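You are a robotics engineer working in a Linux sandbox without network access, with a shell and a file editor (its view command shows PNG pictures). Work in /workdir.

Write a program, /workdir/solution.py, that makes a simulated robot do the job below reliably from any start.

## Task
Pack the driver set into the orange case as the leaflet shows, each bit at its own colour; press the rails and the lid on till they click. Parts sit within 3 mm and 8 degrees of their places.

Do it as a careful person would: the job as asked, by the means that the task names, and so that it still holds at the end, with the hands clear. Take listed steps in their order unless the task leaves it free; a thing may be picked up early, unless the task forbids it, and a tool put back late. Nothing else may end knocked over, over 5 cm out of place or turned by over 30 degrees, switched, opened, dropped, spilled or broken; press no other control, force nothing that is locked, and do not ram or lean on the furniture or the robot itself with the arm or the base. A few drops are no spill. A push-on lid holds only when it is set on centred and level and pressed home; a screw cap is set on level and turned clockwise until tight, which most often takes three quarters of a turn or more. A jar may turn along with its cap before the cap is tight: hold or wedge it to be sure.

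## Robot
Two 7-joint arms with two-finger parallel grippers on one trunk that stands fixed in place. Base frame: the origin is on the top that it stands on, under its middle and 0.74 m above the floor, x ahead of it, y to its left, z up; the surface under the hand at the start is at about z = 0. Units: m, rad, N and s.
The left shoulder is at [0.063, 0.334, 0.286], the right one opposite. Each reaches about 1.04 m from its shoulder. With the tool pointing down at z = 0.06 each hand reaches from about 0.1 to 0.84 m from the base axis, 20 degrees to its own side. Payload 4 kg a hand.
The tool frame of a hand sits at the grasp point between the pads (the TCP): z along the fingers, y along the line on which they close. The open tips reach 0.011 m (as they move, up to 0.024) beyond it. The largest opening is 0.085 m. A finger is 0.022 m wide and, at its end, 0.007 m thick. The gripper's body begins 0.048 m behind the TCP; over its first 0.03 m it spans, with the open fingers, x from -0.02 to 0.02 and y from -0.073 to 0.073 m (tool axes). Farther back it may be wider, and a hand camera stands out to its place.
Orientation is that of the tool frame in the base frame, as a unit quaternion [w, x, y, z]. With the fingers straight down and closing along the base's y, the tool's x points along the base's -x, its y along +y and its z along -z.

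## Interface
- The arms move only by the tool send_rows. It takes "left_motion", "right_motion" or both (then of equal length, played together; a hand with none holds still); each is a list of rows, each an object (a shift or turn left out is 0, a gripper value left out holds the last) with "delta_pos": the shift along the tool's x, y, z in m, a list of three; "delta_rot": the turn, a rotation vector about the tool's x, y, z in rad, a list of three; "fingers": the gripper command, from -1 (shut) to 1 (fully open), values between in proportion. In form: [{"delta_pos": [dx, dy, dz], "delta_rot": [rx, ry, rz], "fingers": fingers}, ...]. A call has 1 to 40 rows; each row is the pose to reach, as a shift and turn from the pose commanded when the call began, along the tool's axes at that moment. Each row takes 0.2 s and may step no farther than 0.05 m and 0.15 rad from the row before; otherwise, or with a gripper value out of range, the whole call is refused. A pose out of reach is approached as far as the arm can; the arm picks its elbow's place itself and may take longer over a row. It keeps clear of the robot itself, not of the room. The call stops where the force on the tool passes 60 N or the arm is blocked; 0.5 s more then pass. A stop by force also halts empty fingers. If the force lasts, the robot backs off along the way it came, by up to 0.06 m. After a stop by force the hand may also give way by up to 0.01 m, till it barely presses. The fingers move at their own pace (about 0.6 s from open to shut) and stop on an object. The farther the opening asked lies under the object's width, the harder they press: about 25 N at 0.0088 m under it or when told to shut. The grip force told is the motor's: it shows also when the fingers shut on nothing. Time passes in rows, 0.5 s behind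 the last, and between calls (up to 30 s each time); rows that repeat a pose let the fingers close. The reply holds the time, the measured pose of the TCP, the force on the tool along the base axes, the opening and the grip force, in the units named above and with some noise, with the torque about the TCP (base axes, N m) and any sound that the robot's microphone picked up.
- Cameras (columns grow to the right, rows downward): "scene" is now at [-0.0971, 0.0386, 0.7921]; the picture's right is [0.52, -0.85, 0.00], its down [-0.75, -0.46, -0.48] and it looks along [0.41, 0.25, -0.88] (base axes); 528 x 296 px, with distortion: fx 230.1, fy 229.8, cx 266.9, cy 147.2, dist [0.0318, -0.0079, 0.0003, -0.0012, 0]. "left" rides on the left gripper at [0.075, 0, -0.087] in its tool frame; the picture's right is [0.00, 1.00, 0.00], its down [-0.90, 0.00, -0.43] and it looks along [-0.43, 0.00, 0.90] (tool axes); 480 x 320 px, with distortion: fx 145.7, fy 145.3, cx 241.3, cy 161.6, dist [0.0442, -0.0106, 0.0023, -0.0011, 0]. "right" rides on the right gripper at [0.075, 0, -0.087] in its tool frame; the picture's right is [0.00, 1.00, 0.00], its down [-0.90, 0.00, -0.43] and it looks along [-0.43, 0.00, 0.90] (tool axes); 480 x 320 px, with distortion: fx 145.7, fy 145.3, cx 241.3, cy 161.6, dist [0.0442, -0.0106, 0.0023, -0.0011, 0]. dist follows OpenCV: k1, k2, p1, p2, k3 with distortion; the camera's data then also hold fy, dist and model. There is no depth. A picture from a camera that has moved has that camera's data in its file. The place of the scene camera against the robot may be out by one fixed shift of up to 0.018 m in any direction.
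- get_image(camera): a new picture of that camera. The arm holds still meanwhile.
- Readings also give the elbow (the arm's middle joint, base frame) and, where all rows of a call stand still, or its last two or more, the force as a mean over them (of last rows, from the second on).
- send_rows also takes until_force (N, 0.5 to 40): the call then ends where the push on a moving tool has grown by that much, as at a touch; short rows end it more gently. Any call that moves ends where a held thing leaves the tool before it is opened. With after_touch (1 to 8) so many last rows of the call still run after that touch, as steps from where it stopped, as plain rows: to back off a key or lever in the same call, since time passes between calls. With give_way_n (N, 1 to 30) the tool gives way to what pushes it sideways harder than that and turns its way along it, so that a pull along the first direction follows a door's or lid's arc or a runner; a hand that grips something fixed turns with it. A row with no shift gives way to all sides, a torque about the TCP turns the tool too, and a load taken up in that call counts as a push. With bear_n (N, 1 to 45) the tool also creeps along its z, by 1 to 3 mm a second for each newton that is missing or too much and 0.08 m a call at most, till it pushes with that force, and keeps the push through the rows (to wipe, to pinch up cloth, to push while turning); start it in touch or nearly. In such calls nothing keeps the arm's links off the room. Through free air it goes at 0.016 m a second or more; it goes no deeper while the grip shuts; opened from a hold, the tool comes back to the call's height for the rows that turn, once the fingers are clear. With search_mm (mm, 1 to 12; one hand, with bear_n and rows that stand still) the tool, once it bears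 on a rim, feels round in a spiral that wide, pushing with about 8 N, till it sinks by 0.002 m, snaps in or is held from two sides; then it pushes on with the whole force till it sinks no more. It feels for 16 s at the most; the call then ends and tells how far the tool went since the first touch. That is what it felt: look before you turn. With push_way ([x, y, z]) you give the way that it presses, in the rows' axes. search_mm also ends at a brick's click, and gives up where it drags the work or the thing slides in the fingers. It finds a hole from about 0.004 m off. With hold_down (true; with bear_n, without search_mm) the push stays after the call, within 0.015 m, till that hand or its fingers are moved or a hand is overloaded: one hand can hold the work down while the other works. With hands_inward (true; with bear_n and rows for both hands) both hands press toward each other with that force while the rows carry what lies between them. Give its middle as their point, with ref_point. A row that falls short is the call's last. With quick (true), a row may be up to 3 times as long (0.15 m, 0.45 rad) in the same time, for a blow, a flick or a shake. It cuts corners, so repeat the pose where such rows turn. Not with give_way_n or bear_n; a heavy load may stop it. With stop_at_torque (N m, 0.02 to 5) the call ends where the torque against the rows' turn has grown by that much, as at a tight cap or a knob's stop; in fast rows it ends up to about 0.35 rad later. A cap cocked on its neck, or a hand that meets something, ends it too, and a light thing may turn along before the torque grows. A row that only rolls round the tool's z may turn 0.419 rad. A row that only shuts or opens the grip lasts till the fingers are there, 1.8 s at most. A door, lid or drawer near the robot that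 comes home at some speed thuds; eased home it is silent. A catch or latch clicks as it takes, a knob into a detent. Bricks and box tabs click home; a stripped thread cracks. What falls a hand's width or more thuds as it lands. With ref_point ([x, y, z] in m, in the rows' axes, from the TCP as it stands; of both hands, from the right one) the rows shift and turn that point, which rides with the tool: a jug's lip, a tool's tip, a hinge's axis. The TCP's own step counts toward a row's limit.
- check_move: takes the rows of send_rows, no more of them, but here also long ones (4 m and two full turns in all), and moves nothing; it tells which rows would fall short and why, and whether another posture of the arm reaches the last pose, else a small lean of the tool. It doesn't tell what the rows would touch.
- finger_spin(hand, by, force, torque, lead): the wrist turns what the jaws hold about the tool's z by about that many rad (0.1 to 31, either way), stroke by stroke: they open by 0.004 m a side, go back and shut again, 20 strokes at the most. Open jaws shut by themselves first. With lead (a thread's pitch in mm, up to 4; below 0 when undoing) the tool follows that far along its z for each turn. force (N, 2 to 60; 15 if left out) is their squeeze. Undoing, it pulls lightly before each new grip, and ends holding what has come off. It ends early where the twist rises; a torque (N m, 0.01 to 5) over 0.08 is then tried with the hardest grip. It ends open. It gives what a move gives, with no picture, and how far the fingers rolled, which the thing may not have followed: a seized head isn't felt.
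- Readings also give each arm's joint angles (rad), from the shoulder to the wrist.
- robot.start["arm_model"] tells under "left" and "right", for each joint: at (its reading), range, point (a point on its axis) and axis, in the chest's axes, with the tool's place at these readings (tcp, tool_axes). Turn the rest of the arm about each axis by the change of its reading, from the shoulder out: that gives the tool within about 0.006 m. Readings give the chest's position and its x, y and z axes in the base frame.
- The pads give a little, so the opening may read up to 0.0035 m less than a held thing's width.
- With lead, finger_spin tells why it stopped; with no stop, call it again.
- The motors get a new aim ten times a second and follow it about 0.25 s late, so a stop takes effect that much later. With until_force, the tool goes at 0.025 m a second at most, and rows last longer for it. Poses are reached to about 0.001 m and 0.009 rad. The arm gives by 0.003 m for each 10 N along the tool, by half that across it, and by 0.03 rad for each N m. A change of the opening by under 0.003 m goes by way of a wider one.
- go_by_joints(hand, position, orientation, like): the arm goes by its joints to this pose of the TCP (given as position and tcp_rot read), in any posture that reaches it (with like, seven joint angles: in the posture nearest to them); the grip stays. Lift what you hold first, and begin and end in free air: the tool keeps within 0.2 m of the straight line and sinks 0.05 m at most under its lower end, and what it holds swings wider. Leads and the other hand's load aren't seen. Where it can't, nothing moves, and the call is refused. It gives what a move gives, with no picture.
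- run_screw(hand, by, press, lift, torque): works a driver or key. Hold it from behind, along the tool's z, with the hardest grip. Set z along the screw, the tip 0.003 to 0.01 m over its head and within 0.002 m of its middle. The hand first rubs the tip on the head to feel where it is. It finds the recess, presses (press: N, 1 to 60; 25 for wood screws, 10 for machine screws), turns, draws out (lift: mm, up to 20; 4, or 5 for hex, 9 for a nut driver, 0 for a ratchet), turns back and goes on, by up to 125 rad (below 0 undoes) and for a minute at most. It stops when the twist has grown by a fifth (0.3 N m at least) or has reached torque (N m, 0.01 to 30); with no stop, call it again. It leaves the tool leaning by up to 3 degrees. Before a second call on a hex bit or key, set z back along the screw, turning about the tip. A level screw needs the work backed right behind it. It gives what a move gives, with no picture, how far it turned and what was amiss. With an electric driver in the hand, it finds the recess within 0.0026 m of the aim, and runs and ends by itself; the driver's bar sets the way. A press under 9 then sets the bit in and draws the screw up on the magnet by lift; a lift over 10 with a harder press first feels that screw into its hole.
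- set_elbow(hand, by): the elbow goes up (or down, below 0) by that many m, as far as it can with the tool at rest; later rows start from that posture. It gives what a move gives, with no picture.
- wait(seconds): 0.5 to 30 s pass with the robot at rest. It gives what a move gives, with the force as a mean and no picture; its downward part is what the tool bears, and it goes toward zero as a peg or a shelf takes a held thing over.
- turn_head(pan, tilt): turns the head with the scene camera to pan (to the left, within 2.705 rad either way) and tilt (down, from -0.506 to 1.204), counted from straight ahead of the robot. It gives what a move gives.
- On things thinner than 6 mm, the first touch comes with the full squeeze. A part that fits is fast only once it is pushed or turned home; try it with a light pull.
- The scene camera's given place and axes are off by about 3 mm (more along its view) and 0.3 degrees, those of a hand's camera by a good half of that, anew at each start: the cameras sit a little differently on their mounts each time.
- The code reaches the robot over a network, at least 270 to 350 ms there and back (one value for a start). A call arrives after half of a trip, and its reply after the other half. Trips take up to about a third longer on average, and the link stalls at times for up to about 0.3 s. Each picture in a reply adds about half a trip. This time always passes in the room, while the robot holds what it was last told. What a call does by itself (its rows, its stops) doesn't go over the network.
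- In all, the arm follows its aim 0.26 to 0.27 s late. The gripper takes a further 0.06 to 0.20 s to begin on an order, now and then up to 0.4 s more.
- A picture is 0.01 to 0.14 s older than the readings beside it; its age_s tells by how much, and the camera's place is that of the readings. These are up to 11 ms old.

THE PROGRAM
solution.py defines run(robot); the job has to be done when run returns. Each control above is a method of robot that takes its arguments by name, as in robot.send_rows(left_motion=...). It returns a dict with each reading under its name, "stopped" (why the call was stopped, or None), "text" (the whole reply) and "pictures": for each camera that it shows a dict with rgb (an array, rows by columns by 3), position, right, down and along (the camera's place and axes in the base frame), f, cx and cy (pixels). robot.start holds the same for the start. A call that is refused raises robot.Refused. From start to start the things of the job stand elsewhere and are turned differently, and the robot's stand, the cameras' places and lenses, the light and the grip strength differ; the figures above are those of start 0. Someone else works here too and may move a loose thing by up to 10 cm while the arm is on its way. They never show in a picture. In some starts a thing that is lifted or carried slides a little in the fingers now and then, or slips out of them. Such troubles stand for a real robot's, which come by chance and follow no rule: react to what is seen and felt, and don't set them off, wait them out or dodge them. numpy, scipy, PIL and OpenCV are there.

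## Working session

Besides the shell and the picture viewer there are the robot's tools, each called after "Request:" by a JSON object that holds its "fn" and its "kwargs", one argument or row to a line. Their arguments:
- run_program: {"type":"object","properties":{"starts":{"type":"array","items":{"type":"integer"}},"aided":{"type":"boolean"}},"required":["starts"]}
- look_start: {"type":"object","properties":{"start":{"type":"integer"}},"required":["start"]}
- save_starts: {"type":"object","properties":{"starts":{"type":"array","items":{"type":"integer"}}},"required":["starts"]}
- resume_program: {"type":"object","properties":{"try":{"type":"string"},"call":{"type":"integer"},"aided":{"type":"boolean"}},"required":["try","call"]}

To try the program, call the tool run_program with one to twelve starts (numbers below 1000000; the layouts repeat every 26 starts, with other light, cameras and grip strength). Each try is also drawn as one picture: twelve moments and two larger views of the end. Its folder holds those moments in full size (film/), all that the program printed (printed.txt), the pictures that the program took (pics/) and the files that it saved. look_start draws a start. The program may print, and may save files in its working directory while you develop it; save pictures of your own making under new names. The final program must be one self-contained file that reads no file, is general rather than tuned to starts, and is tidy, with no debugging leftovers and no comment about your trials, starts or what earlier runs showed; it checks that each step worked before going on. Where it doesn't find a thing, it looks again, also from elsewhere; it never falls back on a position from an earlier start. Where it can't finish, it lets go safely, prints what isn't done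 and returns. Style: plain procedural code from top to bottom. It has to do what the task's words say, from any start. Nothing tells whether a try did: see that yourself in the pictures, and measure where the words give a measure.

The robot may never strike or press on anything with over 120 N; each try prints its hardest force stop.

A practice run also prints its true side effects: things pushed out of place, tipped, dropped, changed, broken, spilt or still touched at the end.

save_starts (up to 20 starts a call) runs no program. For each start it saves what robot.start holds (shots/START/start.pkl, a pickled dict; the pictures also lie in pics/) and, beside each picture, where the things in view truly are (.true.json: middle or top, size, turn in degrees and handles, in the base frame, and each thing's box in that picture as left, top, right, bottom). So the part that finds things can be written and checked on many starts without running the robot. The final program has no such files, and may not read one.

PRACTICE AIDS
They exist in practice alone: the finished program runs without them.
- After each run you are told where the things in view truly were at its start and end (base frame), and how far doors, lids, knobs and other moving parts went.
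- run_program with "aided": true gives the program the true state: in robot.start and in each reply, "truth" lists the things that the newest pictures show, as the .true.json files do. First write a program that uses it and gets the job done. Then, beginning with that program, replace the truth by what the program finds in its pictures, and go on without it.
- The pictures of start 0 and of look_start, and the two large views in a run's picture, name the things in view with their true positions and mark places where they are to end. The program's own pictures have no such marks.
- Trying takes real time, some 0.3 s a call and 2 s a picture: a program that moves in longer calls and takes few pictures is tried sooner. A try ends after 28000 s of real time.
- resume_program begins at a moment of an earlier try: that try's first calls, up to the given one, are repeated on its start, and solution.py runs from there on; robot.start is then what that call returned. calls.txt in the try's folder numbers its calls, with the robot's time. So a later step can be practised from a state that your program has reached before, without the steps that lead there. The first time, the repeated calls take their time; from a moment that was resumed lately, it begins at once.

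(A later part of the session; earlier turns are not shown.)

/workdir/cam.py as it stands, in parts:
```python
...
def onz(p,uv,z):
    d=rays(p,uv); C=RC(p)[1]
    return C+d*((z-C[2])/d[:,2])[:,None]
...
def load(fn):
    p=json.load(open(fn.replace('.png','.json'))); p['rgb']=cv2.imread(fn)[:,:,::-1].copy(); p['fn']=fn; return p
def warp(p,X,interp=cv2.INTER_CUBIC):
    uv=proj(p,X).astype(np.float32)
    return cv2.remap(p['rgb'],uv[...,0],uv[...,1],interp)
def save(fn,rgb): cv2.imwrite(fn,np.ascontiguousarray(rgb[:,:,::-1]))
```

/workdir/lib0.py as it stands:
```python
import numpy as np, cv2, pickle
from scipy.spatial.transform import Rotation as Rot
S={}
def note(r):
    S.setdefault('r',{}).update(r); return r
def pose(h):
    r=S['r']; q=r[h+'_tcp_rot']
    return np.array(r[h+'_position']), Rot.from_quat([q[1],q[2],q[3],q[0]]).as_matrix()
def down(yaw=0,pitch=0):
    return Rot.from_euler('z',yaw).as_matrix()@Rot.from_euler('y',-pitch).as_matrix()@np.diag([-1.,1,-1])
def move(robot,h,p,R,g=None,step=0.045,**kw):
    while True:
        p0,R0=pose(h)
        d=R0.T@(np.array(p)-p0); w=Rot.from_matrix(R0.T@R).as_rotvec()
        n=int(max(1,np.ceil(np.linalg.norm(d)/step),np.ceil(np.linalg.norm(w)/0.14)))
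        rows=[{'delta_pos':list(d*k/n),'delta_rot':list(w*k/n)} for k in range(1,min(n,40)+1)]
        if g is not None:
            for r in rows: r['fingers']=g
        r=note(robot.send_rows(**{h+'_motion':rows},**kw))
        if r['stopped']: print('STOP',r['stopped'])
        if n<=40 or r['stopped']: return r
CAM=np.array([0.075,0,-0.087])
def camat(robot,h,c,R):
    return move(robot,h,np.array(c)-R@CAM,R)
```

View /workdir/tmp/a.png

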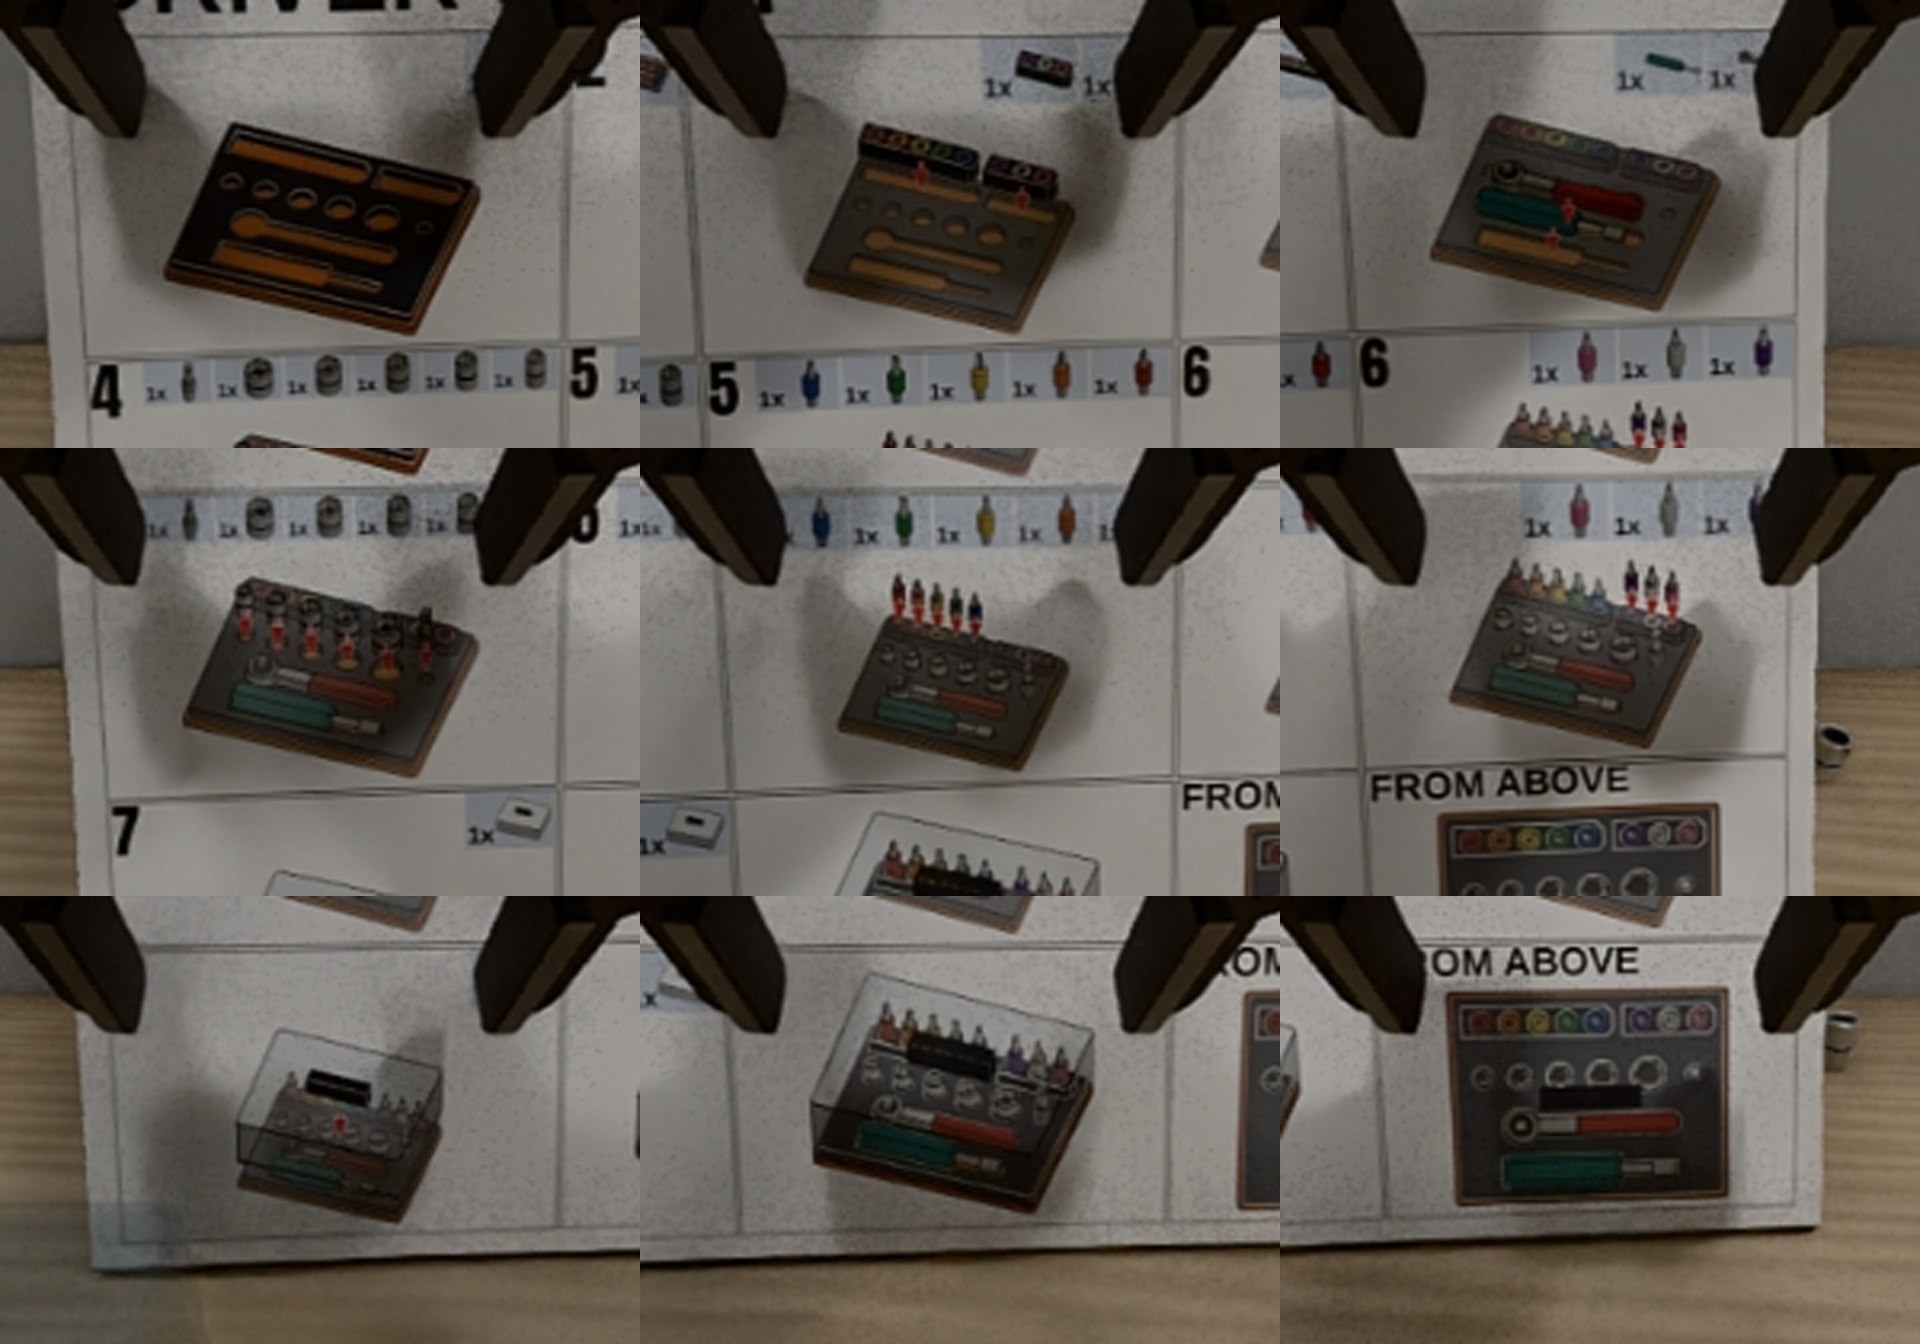

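```bash
cd /workdir; cat lib0.py > solution.py; cat >> solution.py <<'E'
def run(robot):
    note(robot.start)
    out=[]; T={}
    def snap(h):
        r=robot.get_image(camera=h); out.append((dict(S['r']),r))
        for t in r['truth']: T[t['name']]=t
    r=robot.check_move(left_motion=[{'delta_pos':[0,0,-1.]},{'delta_pos':[0.3,0,0.3]},{'delta_rot':[0,0,-2]}]); print(r)
    move(robot,'right',[0.4,-0.3,0.3],down())
    for c in [(0.386,0.196,0.17),(0.39,0.45,0.25),(0.18,0.337,0.17),(0.204,0.094,0.16),(0.32,0.01,0.17),(0.35,-0.09,0.19)]:
        camat(robot,'left',c,down(0,np.radians(-25))); snap('left')
    for p in [(0.41,0.196,0.05),(0.39,0.24,0.05),(0.39,0.15,0.05),(0.23,0.094,0.05),(0.35,0.01,0.06),(0.35,0.01,0.09),(0.47,-0.1,0.09),(0.39,-0.14,0.09),(0.39,-0.14,0.19),(0.39,0.45,0.19),(0.39,0.45,0.13),(0.3,0.35,0.25)]:
        move(robot,'left',p,down()); snap('left')
    move(robot,'right',[0.6,-0.22,0.15],down()); snap('right')
    move(robot,'right',[0.67,-0.22,0.06],down()); snap('right')
    for t in T.values(): print(t['name'],t.get('centre'),t.get('size'),t.get('yaw'),t.get('foot_top_z'),[k for k in t if k not in('name','centre','size','yaw','tilt','box','foot_top_z')])
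    pickle.dump(out,open('out.pkl','wb'))
E
python3 - <<'E'
from cam import *
import pickle
P=pickle.load(open('shots/2/start.pkl','rb'))['pictures']
print(onz(P['scene'],np.array([(1089-660,103),(905-660,125),(945-660,112),(1047-660,125)])/1.25,0))
E
```

```text
[[ 0.69453603 -0.19494225  0.        ]
 [ 0.41242672  0.49593934  0.        ]
 [ 0.51132373  0.36473348  0.        ]
 [ 0.54499869 -0.04480077  0.        ]]
```

Request:
{"fn": "run_program", "kwargs": {
  "starts": [2],
  "aided": true
}}

```text
start 2: the program ran to its end; ended at 51 s after 42 calls; force stops 0; side effects: none; picture: runs/006_start2/film.png
truly, at the start (base frame, m): orange driver case middle [0.386, 0.196, 0.01], turned -73.0 degrees; red collar bit middle [0.455, -0.162, 0.033], turned -94.0 degrees; orange collar bit middle [0.461, -0.084, 0.033], turned -94.0 degrees; yellow collar bit middle [0.452, -0.214, 0.033], turned -94.0 degrees; green collar bit middle [0.464, -0.032, 0.033], turned -94.0 degrees; blue collar bit middle [0.459, -0.11, 0.033], turned -94.0 degrees; purple collar bit middle [0.454, -0.188, 0.033], turned -94.0 degrees; white collar bit middle [0.462, -0.058, 0.033], turned -94.0 degrees; pink collar bit middle [0.457, -0.136, 0.033], turned -94.0 degrees; ten millimetre socket middle [0.29, -0.168, 0.014], turned -161.0 degrees; twelve millimetre socket middle [0.29, 0.021, 0.014], turned 173.0 degrees; fourteen millimetre socket middle [0.332, 0.011, 0.014], turned 163.0 degrees; seventeen millimetre socket middle [0.389, -0.023, 0.014], turned -71.0 degrees; ratchet middle [0.204, 0.094, 0.012], turned -174.0 degrees; teal bit driver middle [0.35, -0.091, 0.011], turned 23.0 degrees; long bit rail middle [0.18, 0.337, 0.011], turned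 140.0 degrees
truly, at the end (base frame, m): orange driver case middle [0.386, 0.196, 0.01], turned -73.0 degrees; red collar bit middle [0.455, -0.162, 0.033], turned -94.0 degrees; orange collar bit middle [0.461, -0.084, 0.033], turned -94.0 degrees; yellow collar bit middle [0.452, -0.214, 0.033], turned -94.0 degrees; green collar bit middle [0.464, -0.032, 0.033], turned -94.0 degrees; blue collar bit middle [0.459, -0.11, 0.033], turned -94.0 degrees; purple collar bit middle [0.454, -0.188, 0.033], turned -94.0 degrees; white collar bit middle [0.462, -0.058, 0.033], turned -94.0 degrees; pink collar bit middle [0.457, -0.136, 0.033], turned -94.0 degrees; eight millimetre socket middle [0.142, -0.072, 0.014], turned -162.0 degrees; ten millimetre socket middle [0.29, -0.168, 0.014], turned -161.0 degrees; twelve millimetre socket middle [0.29, 0.021, 0.014], turned 173.0 degrees; fourteen millimetre socket middle [0.408, 0.068, 0.014], turned 171.0 degrees; seventeen millimetre socket middle [0.389, -0.023, 0.014], turned -71.0 degrees; extension bar middle [0.142, -0.03, 0.027], turned -113.0 degrees; ratchet middle [0.204, 0.094, 0.012], turned -174.0 degrees
], 'yaw': -161.0, 'tilt': 0, 'foot_top_z': [0.0, 0.027]}, {'name': 'twelve millimetre socket', 'centre': [0.29, 0.021, 0.014], 'size': [0.017, 0.017, 0.027], 'yaw': 173.0, 'tilt': 0, 'foot_top_z': [0.0, 0.027]}, {'name': 'fourteen millimetre socket', 'centre': [0.332, 0.011, 0.014], 'size': [0.02, 0.02, 0.027], 'yaw': 163.0, 'tilt': 0, 'foot_top_z': [0.0, 0.027]}, {'name': 'seventeen millimetre socket', 'centre': [0.389, -0.023, 0.014], 'size': [0.023, 0.023, 0.027], 'yaw': -71.0, 'tilt': 0, 'foot_top_z': [0.0, 0.027]}, {'name': 'ratchet', 'centre': [0.204, 0.094, 0.012], 'size': [0.125, 0.025, 0.023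], 'yaw': -174.0, 'tilt': 0, 'foot_top_z': [0.0, 0.023]}, {'name': 'teal bit driver', 'centre': [0.35, -0.091, 0.011], 'size': [0.124, 0.025, 0.022], 'yaw': 23.0, 'tilt': 0, 'foot_top_z': [0.0, 0.022]}, {'name': 'long bit rail', 'centre': [0.18, 0.337, 0.011], 'size': [0.104, 0.02, 0.022], 'yaw': 140.0, 'tilt': 0, 'foot_top_z': [0.0, 0.022]}], 'pictures': {}}
orange driver case [0.386, 0.196, 0.01] [0.196, 0.15, 0.02] -73.0 [0.0, 0.02] []
red collar bit [0.455, -0.162, 0.033] [0.012, 0.012, 0.05] -94.0 [0.008, 0.058] []
orange collar bit [0.461, -0.084, 0.033] [0.012, 0.012, 0.05] -94.0 [0.008, 0.058] []
yellow collar bit [0.452, -0.214, 0.033] [0.012, 0.012, 0.05] -94.0 [0.008, 0.058] []
green collar bit [0.464, -0.032, 0.033] [0.012, 0.012, 0.05] -94.0 [0.008, 0.058] []
blue collar bit [0.459, -0.11, 0.033] [0.012, 0.012, 0.05] -94.0 [0.008, 0.058] []
purple collar bit [0.454, -0.188, 0.033] [0.012, 0.012, 0.05] -94.0 [0.008, 0.058] []
white collar bit [0.462, -0.058, 0.033] [0.012, 0.012, 0.05] -94.0 [0.008, 0.058] []
pink collar bit [0.457, -0.136, 0.033] [0.012, 0.012, 0.05] -94.0 [0.008, 0.058] []
ten millimetre socket [0.29, -0.168, 0.014] [0.015, 0.015, 0.027] -161.0 [0.0, 0.027] []
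twelve millimetre socket [0.29, 0.021, 0.014] [0.017, 0.017, 0.027] 173.0 [0.0, 0.027] []
fourteen millimetre socket [0.408, 0.068, 0.014] [0.02, 0.02, 0.027] 171.0 [0.0, 0.027] []
seventeen millimetre socket [0.389, -0.023, 0.014] [0.023, 0.023, 0.027] -71.0 [0.0, 0.027] []
ratchet [0.204, 0.094, 0.012] [0.125, 0.025, 0.023] -174.0 [0.0, 0.023] []
teal bit driver [0.35, -0.091, 0.011] [0.124, 0.025, 0.022] 23.0 [0.0, 0.022] []
long bit rail [0.18, 0.337, 0.011] [0.104, 0.02, 0.022] 140.0 [0.0, 0.022] []
eight millimetre socket [0.142, -0.072, 0.014] [0.013, 0.013, 0.027] -162.0 [0.0, 0.027] []
extension bar [0.142, -0.03, 0.027] [0.013, 0.013, 0.054] -113.0 [0.0, 0.054] []
```

```bash
cd /workdir; ls runs; cut -c1-900 runs/006*/printed.txt | head -12
```

```text
004_start0
005_start0
006_start2
{'stopped': None, 'text': 'left hand would fall short: row 1, 2, 3 (row 1: joint 6 at its end (1 is at the shoulder); short by 0.835 m and 0.0 rad; another posture of the arm reaches the last pose)', 'left hand would fall short': 'row 1, 2, 3 (row 1: joint 6 at its end (1 is at the shoulder); short by 0.835 m and 0.0 rad; another posture of the arm reaches the last pose)', 'truth': [{'name': 'orange driver case', 'centre': [0.386, 0.196, 0.01], 'size': [0.196, 0.15, 0.02], 'yaw': -73.0, 'tilt': 0, 'foot_top_z': [0.0, 0.02]}, {'name': 'red collar bit', 'centre': [0.455, -0.162, 0.033], 'size': [0.012, 0.012, 0.05], 'yaw': -94.0, 'tilt': 0, 'foot_top_z': [0.008, 0.058]}, {'name': 'orange collar bit', 'centre': [0.461, -0.084, 0.033], 'size': [0.012, 0.012, 0.05], 'yaw': -94.0, 'tilt': 0, 'foot_top_z': [0.008, 0.058]}, {'name': 'yellow collar bit', 'centre': [0.452, -0.214, 0.033], 'size': 
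orange driver case [0.386, 0.196, 0.01] [0.196, 0.15, 0.02] -73.0 [0.0, 0.02] []
red collar bit [0.455, -0.162, 0.033] [0.012, 0.012, 0.05] -94.0 [0.008, 0.058] []
orange collar bit [0.461, -0.084, 0.033] [0.012, 0.012, 0.05] -94.0 [0.008, 0.058] []
yellow collar bit [0.452, -0.214, 0.033] [0.012, 0.012, 0.05] -94.0 [0.008, 0.058] []
green collar bit [0.464, -0.032, 0.033] [0.012, 0.012, 0.05] -94.0 [0.008, 0.058] []
blue collar bit [0.459, -0.11, 0.033] [0.012, 0.012, 0.05] -94.0 [0.008, 0.058] []
purple collar bit [0.454, -0.188, 0.033] [0.012, 0.012, 0.05] -94.0 [0.008, 0.058] []
white collar bit [0.462, -0.058, 0.033] [0.012, 0.012, 0.05] -94.0 [0.008, 0.058] []
pink collar bit [0.457, -0.136, 0.033] [0.012, 0.012, 0.05] -94.0 [0.008, 0.058] []
ten millimetre socket [0.29, -0.168, 0.014] [0.015, 0.015, 0.027] -161.0 [0.0, 0.027] []
twelve millimetre socket [0.29, 0.021, 0.014] [0.017, 0.017, 0.027] 173.0 [0.0, 0.027] []
```

```bash
cd /workdir; python3 - <<'E'
from cam import *
fs=sorted(glob.glob('runs/006_start2/pics/*.png'))[3:]
print(fs)
ims=[cv2.resize(load(f)['rgb'][40:260,100:380],None,fx=2.3,fy=2.3,interpolation=cv2.INTER_CUBIC) for f in fs[:6]]
save('tmp/a.png',np.vstack([np.hstack(ims[i:i+3]) for i in (0,3)]))
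ims=[cv2.resize(load(f)['rgb'][0:220,100:380],None,fx=2.3,fy=2.3,interpolation=cv2.INTER_CUBIC) for f in fs[6:]]
save('tmp/b.png',np.vstack([np.hstack(ims[i:i+3]) for i in (0,3)]))
save('tmp/c.png',np.vstack([np.hstack(ims[i:i+3]) for i in (6,9)]))
E
```

```text
['runs/006_start2/pics/004_left.png', 'runs/006_start2/pics/007_left.png', 'runs/006_start2/pics/009_left.png', 'runs/006_start2/pics/012_left.png', 'runs/006_start2/pics/014_left.png', 'runs/006_start2/pics/016_left.png', 'runs/006_start2/pics/019_left.png', 'runs/006_start2/pics/021_left.png', 'runs/006_start2/pics/023_left.png', 'runs/006_start2/pics/026_left.png', 'runs/006_start2/pics/028_left.png', 'runs/006_start2/pics/030_left.png', 'runs/006_start2/pics/033_left.png', 'runs/006_start2/pics/035_left.png', 'runs/006_start2/pics/037_left.png', 'runs/006_start2/pics/040_left.png', 'runs/006_start2/pics/042_left.png', 'runs/006_start2/pics/044_left.png', 'runs/006_start2/pics/047_right.png', 'runs/006_start2/pics/049_right.png']
```

View /workdir/tmp/a.png

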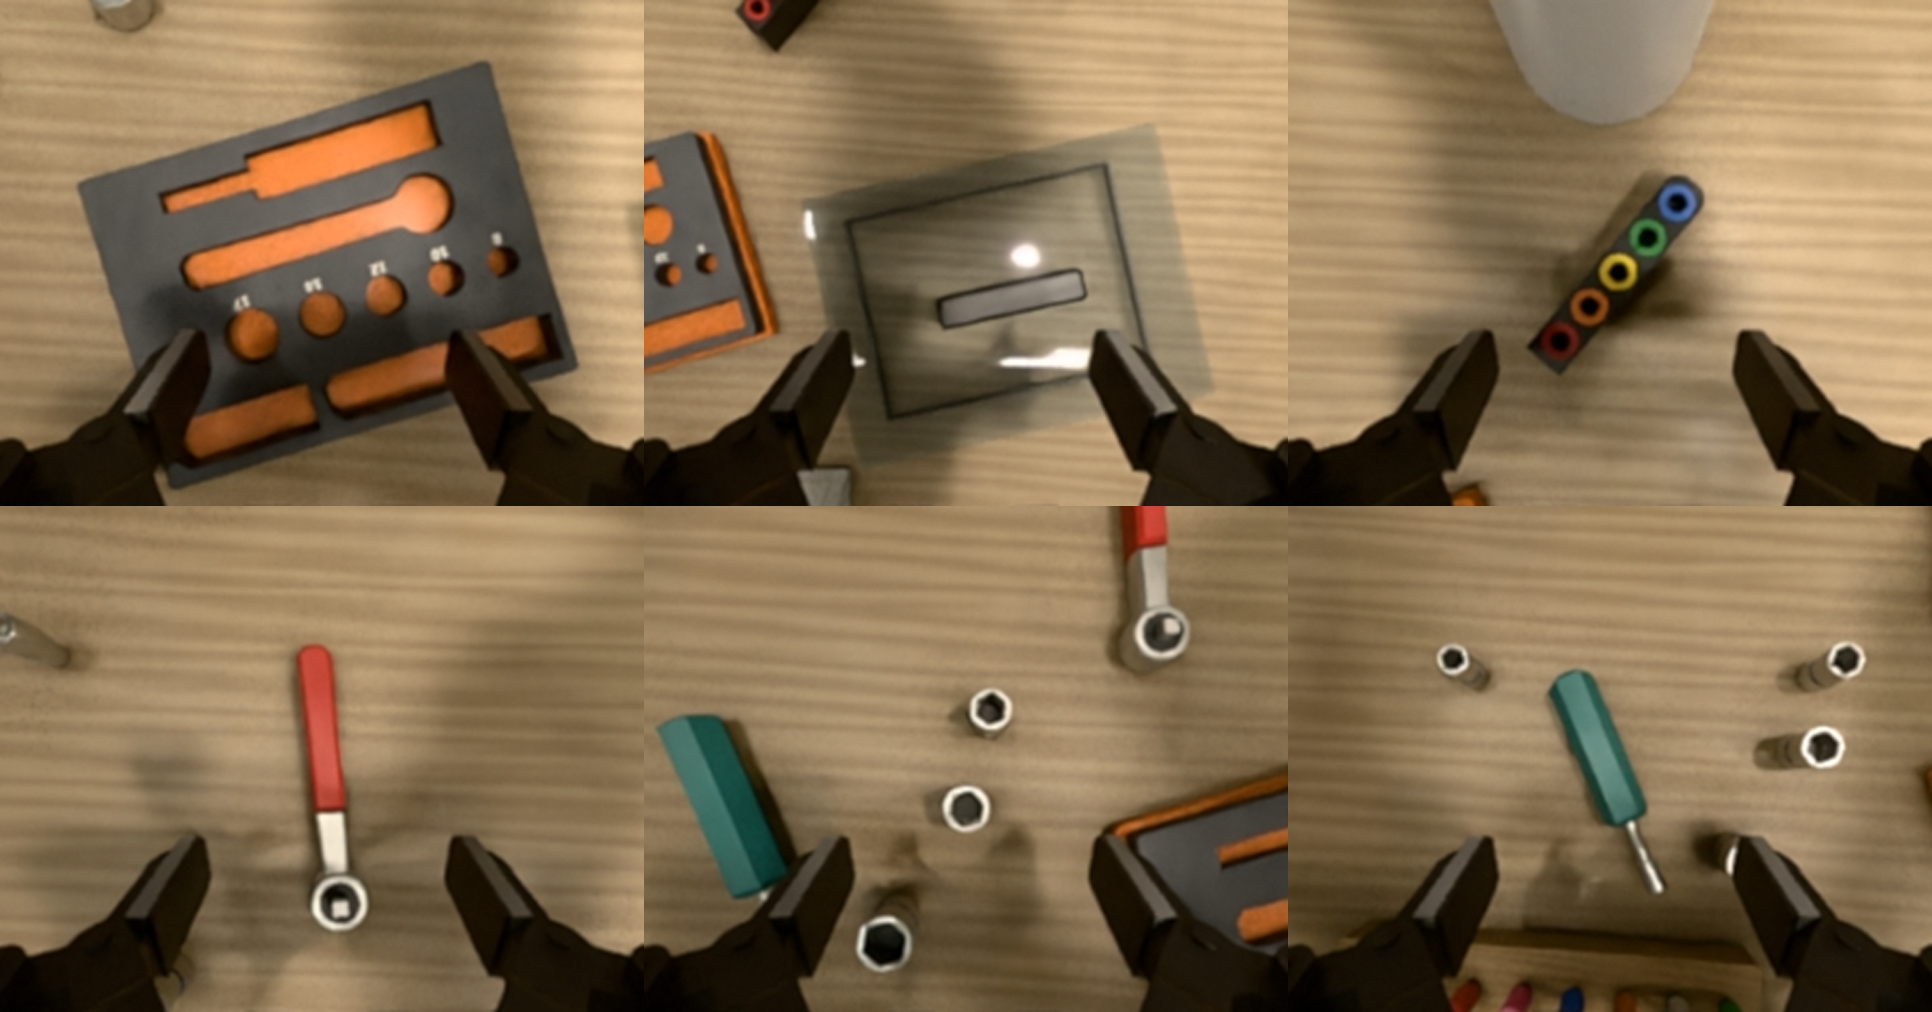

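View /workdir/tmp/b.png

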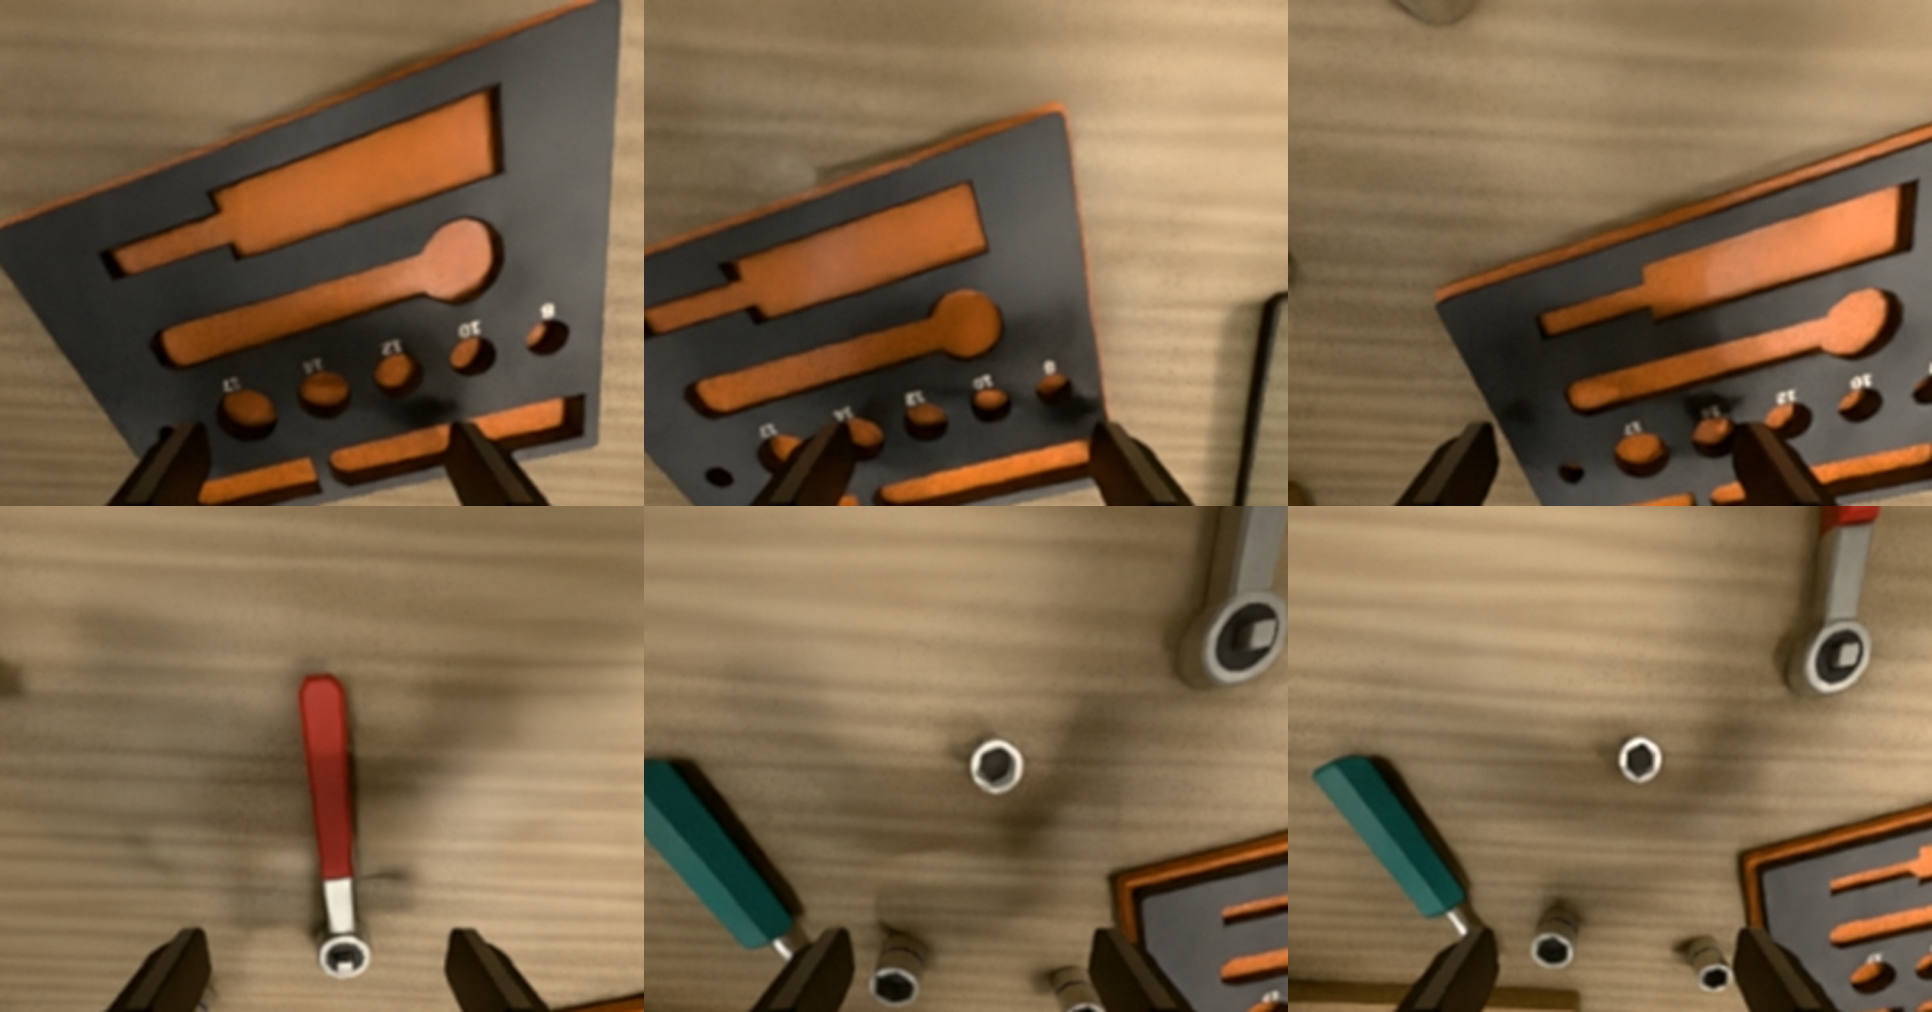

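View /workdir/tmp/c.png

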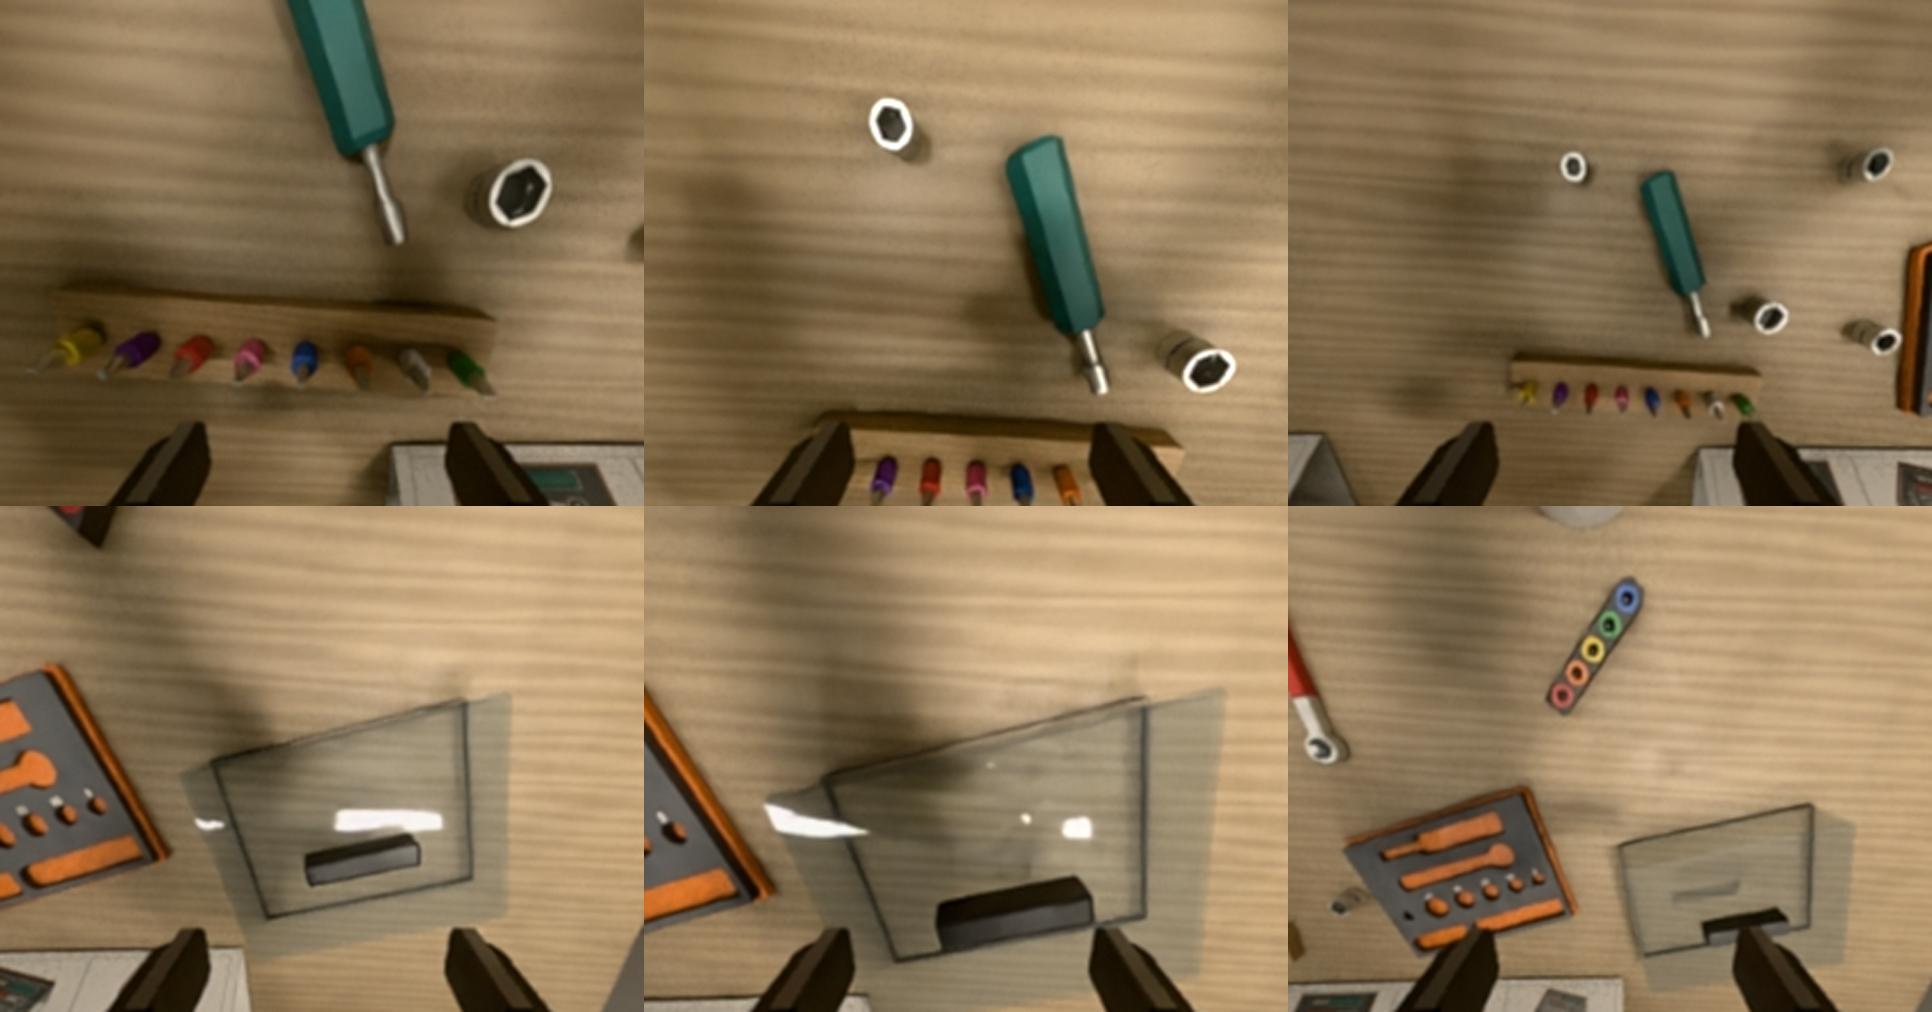

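```bash
cd /workdir; cat >> cam.py <<'E'
def grid(c,yaw,z,hx,hy,res):
    xs=np.arange(-hx,hx+res/2,res); ys=np.arange(hy,-hy-res/2,-res)
    X,Y=np.meshgrid(xs,ys); cs,sn=np.cos(yaw),np.sin(yaw)
    return np.stack([c[0]+cs*X-sn*Y,c[1]+sn*X+cs*Y,np.full_like(X,z)],-1)
def ticks(im,hx,hy,res,st=0.01):
    im=im.copy(); ov=im.copy()
    for x in np.arange(-np.floor(hx/st)*st,hx+1e-9,st):
        u=int(round((x+hx)/res)); cv2.line(ov,(u,0),(u,im.shape[0]),(0,255,255),1); cv2.putText(im,'%d'%round(x*1000),(u-8,12),0,0.38,(255,255,255),1);cv2.putText(ov,'%d'%round(x*1000),(u-8,12),0,0.38,(255,255,255),1)
    for y in np.arange(-np.floor(hy/st)*st,hy+1e-9,st):
        v=int(round((hy-y)/res)); cv2.line(ov,(0,v),(im.shape[1],v),(0,255,255),1); cv2.putText(im,'%d'%round(y*1000),(0,v-2),0,0.38,(255,255,255),1);cv2.putText(ov,'%d'%round(y*1000),(0,v-2),0,0.38,(255,255,255),1)
    return cv2.addWeighted(im,0.75,ov,0.25,0)
E
python3 - <<'E'
from cam import *
p=load('runs/006_start2/pics/004_left.png')
im=warp(p,grid((0.386,0.196),np.radians(-73),0.02,0.11,0.085,0.000143))
save('tmp/a.png',ticks(im,0.11,0.085,0.000143))
ims=[]
p=load('runs/006_start2/pics/009_left.png'); ims.append(ticks(warp(p,grid((0.18,0.337),np.radians(140),0.022,0.075,0.02,0.0001)),0.075,0.02,0.0001))
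p=load('runs/006_start2/pics/012_left.png'); ims.append(ticks(warp(p,grid((0.204,0.094),np.radians(-174),0.013,0.075,0.02,0.0001)),0.075,0.02,0.0001))
p=load('runs/006_start2/pics/016_left.png'); ims.append(ticks(warp(p,grid((0.35,-0.091),np.radians(23),0.011,0.075,0.02,0.0001)),0.075,0.02,0.0001))
save('tmp/b.png',np.vstack(ims))
E
```

```text
(no output)
```

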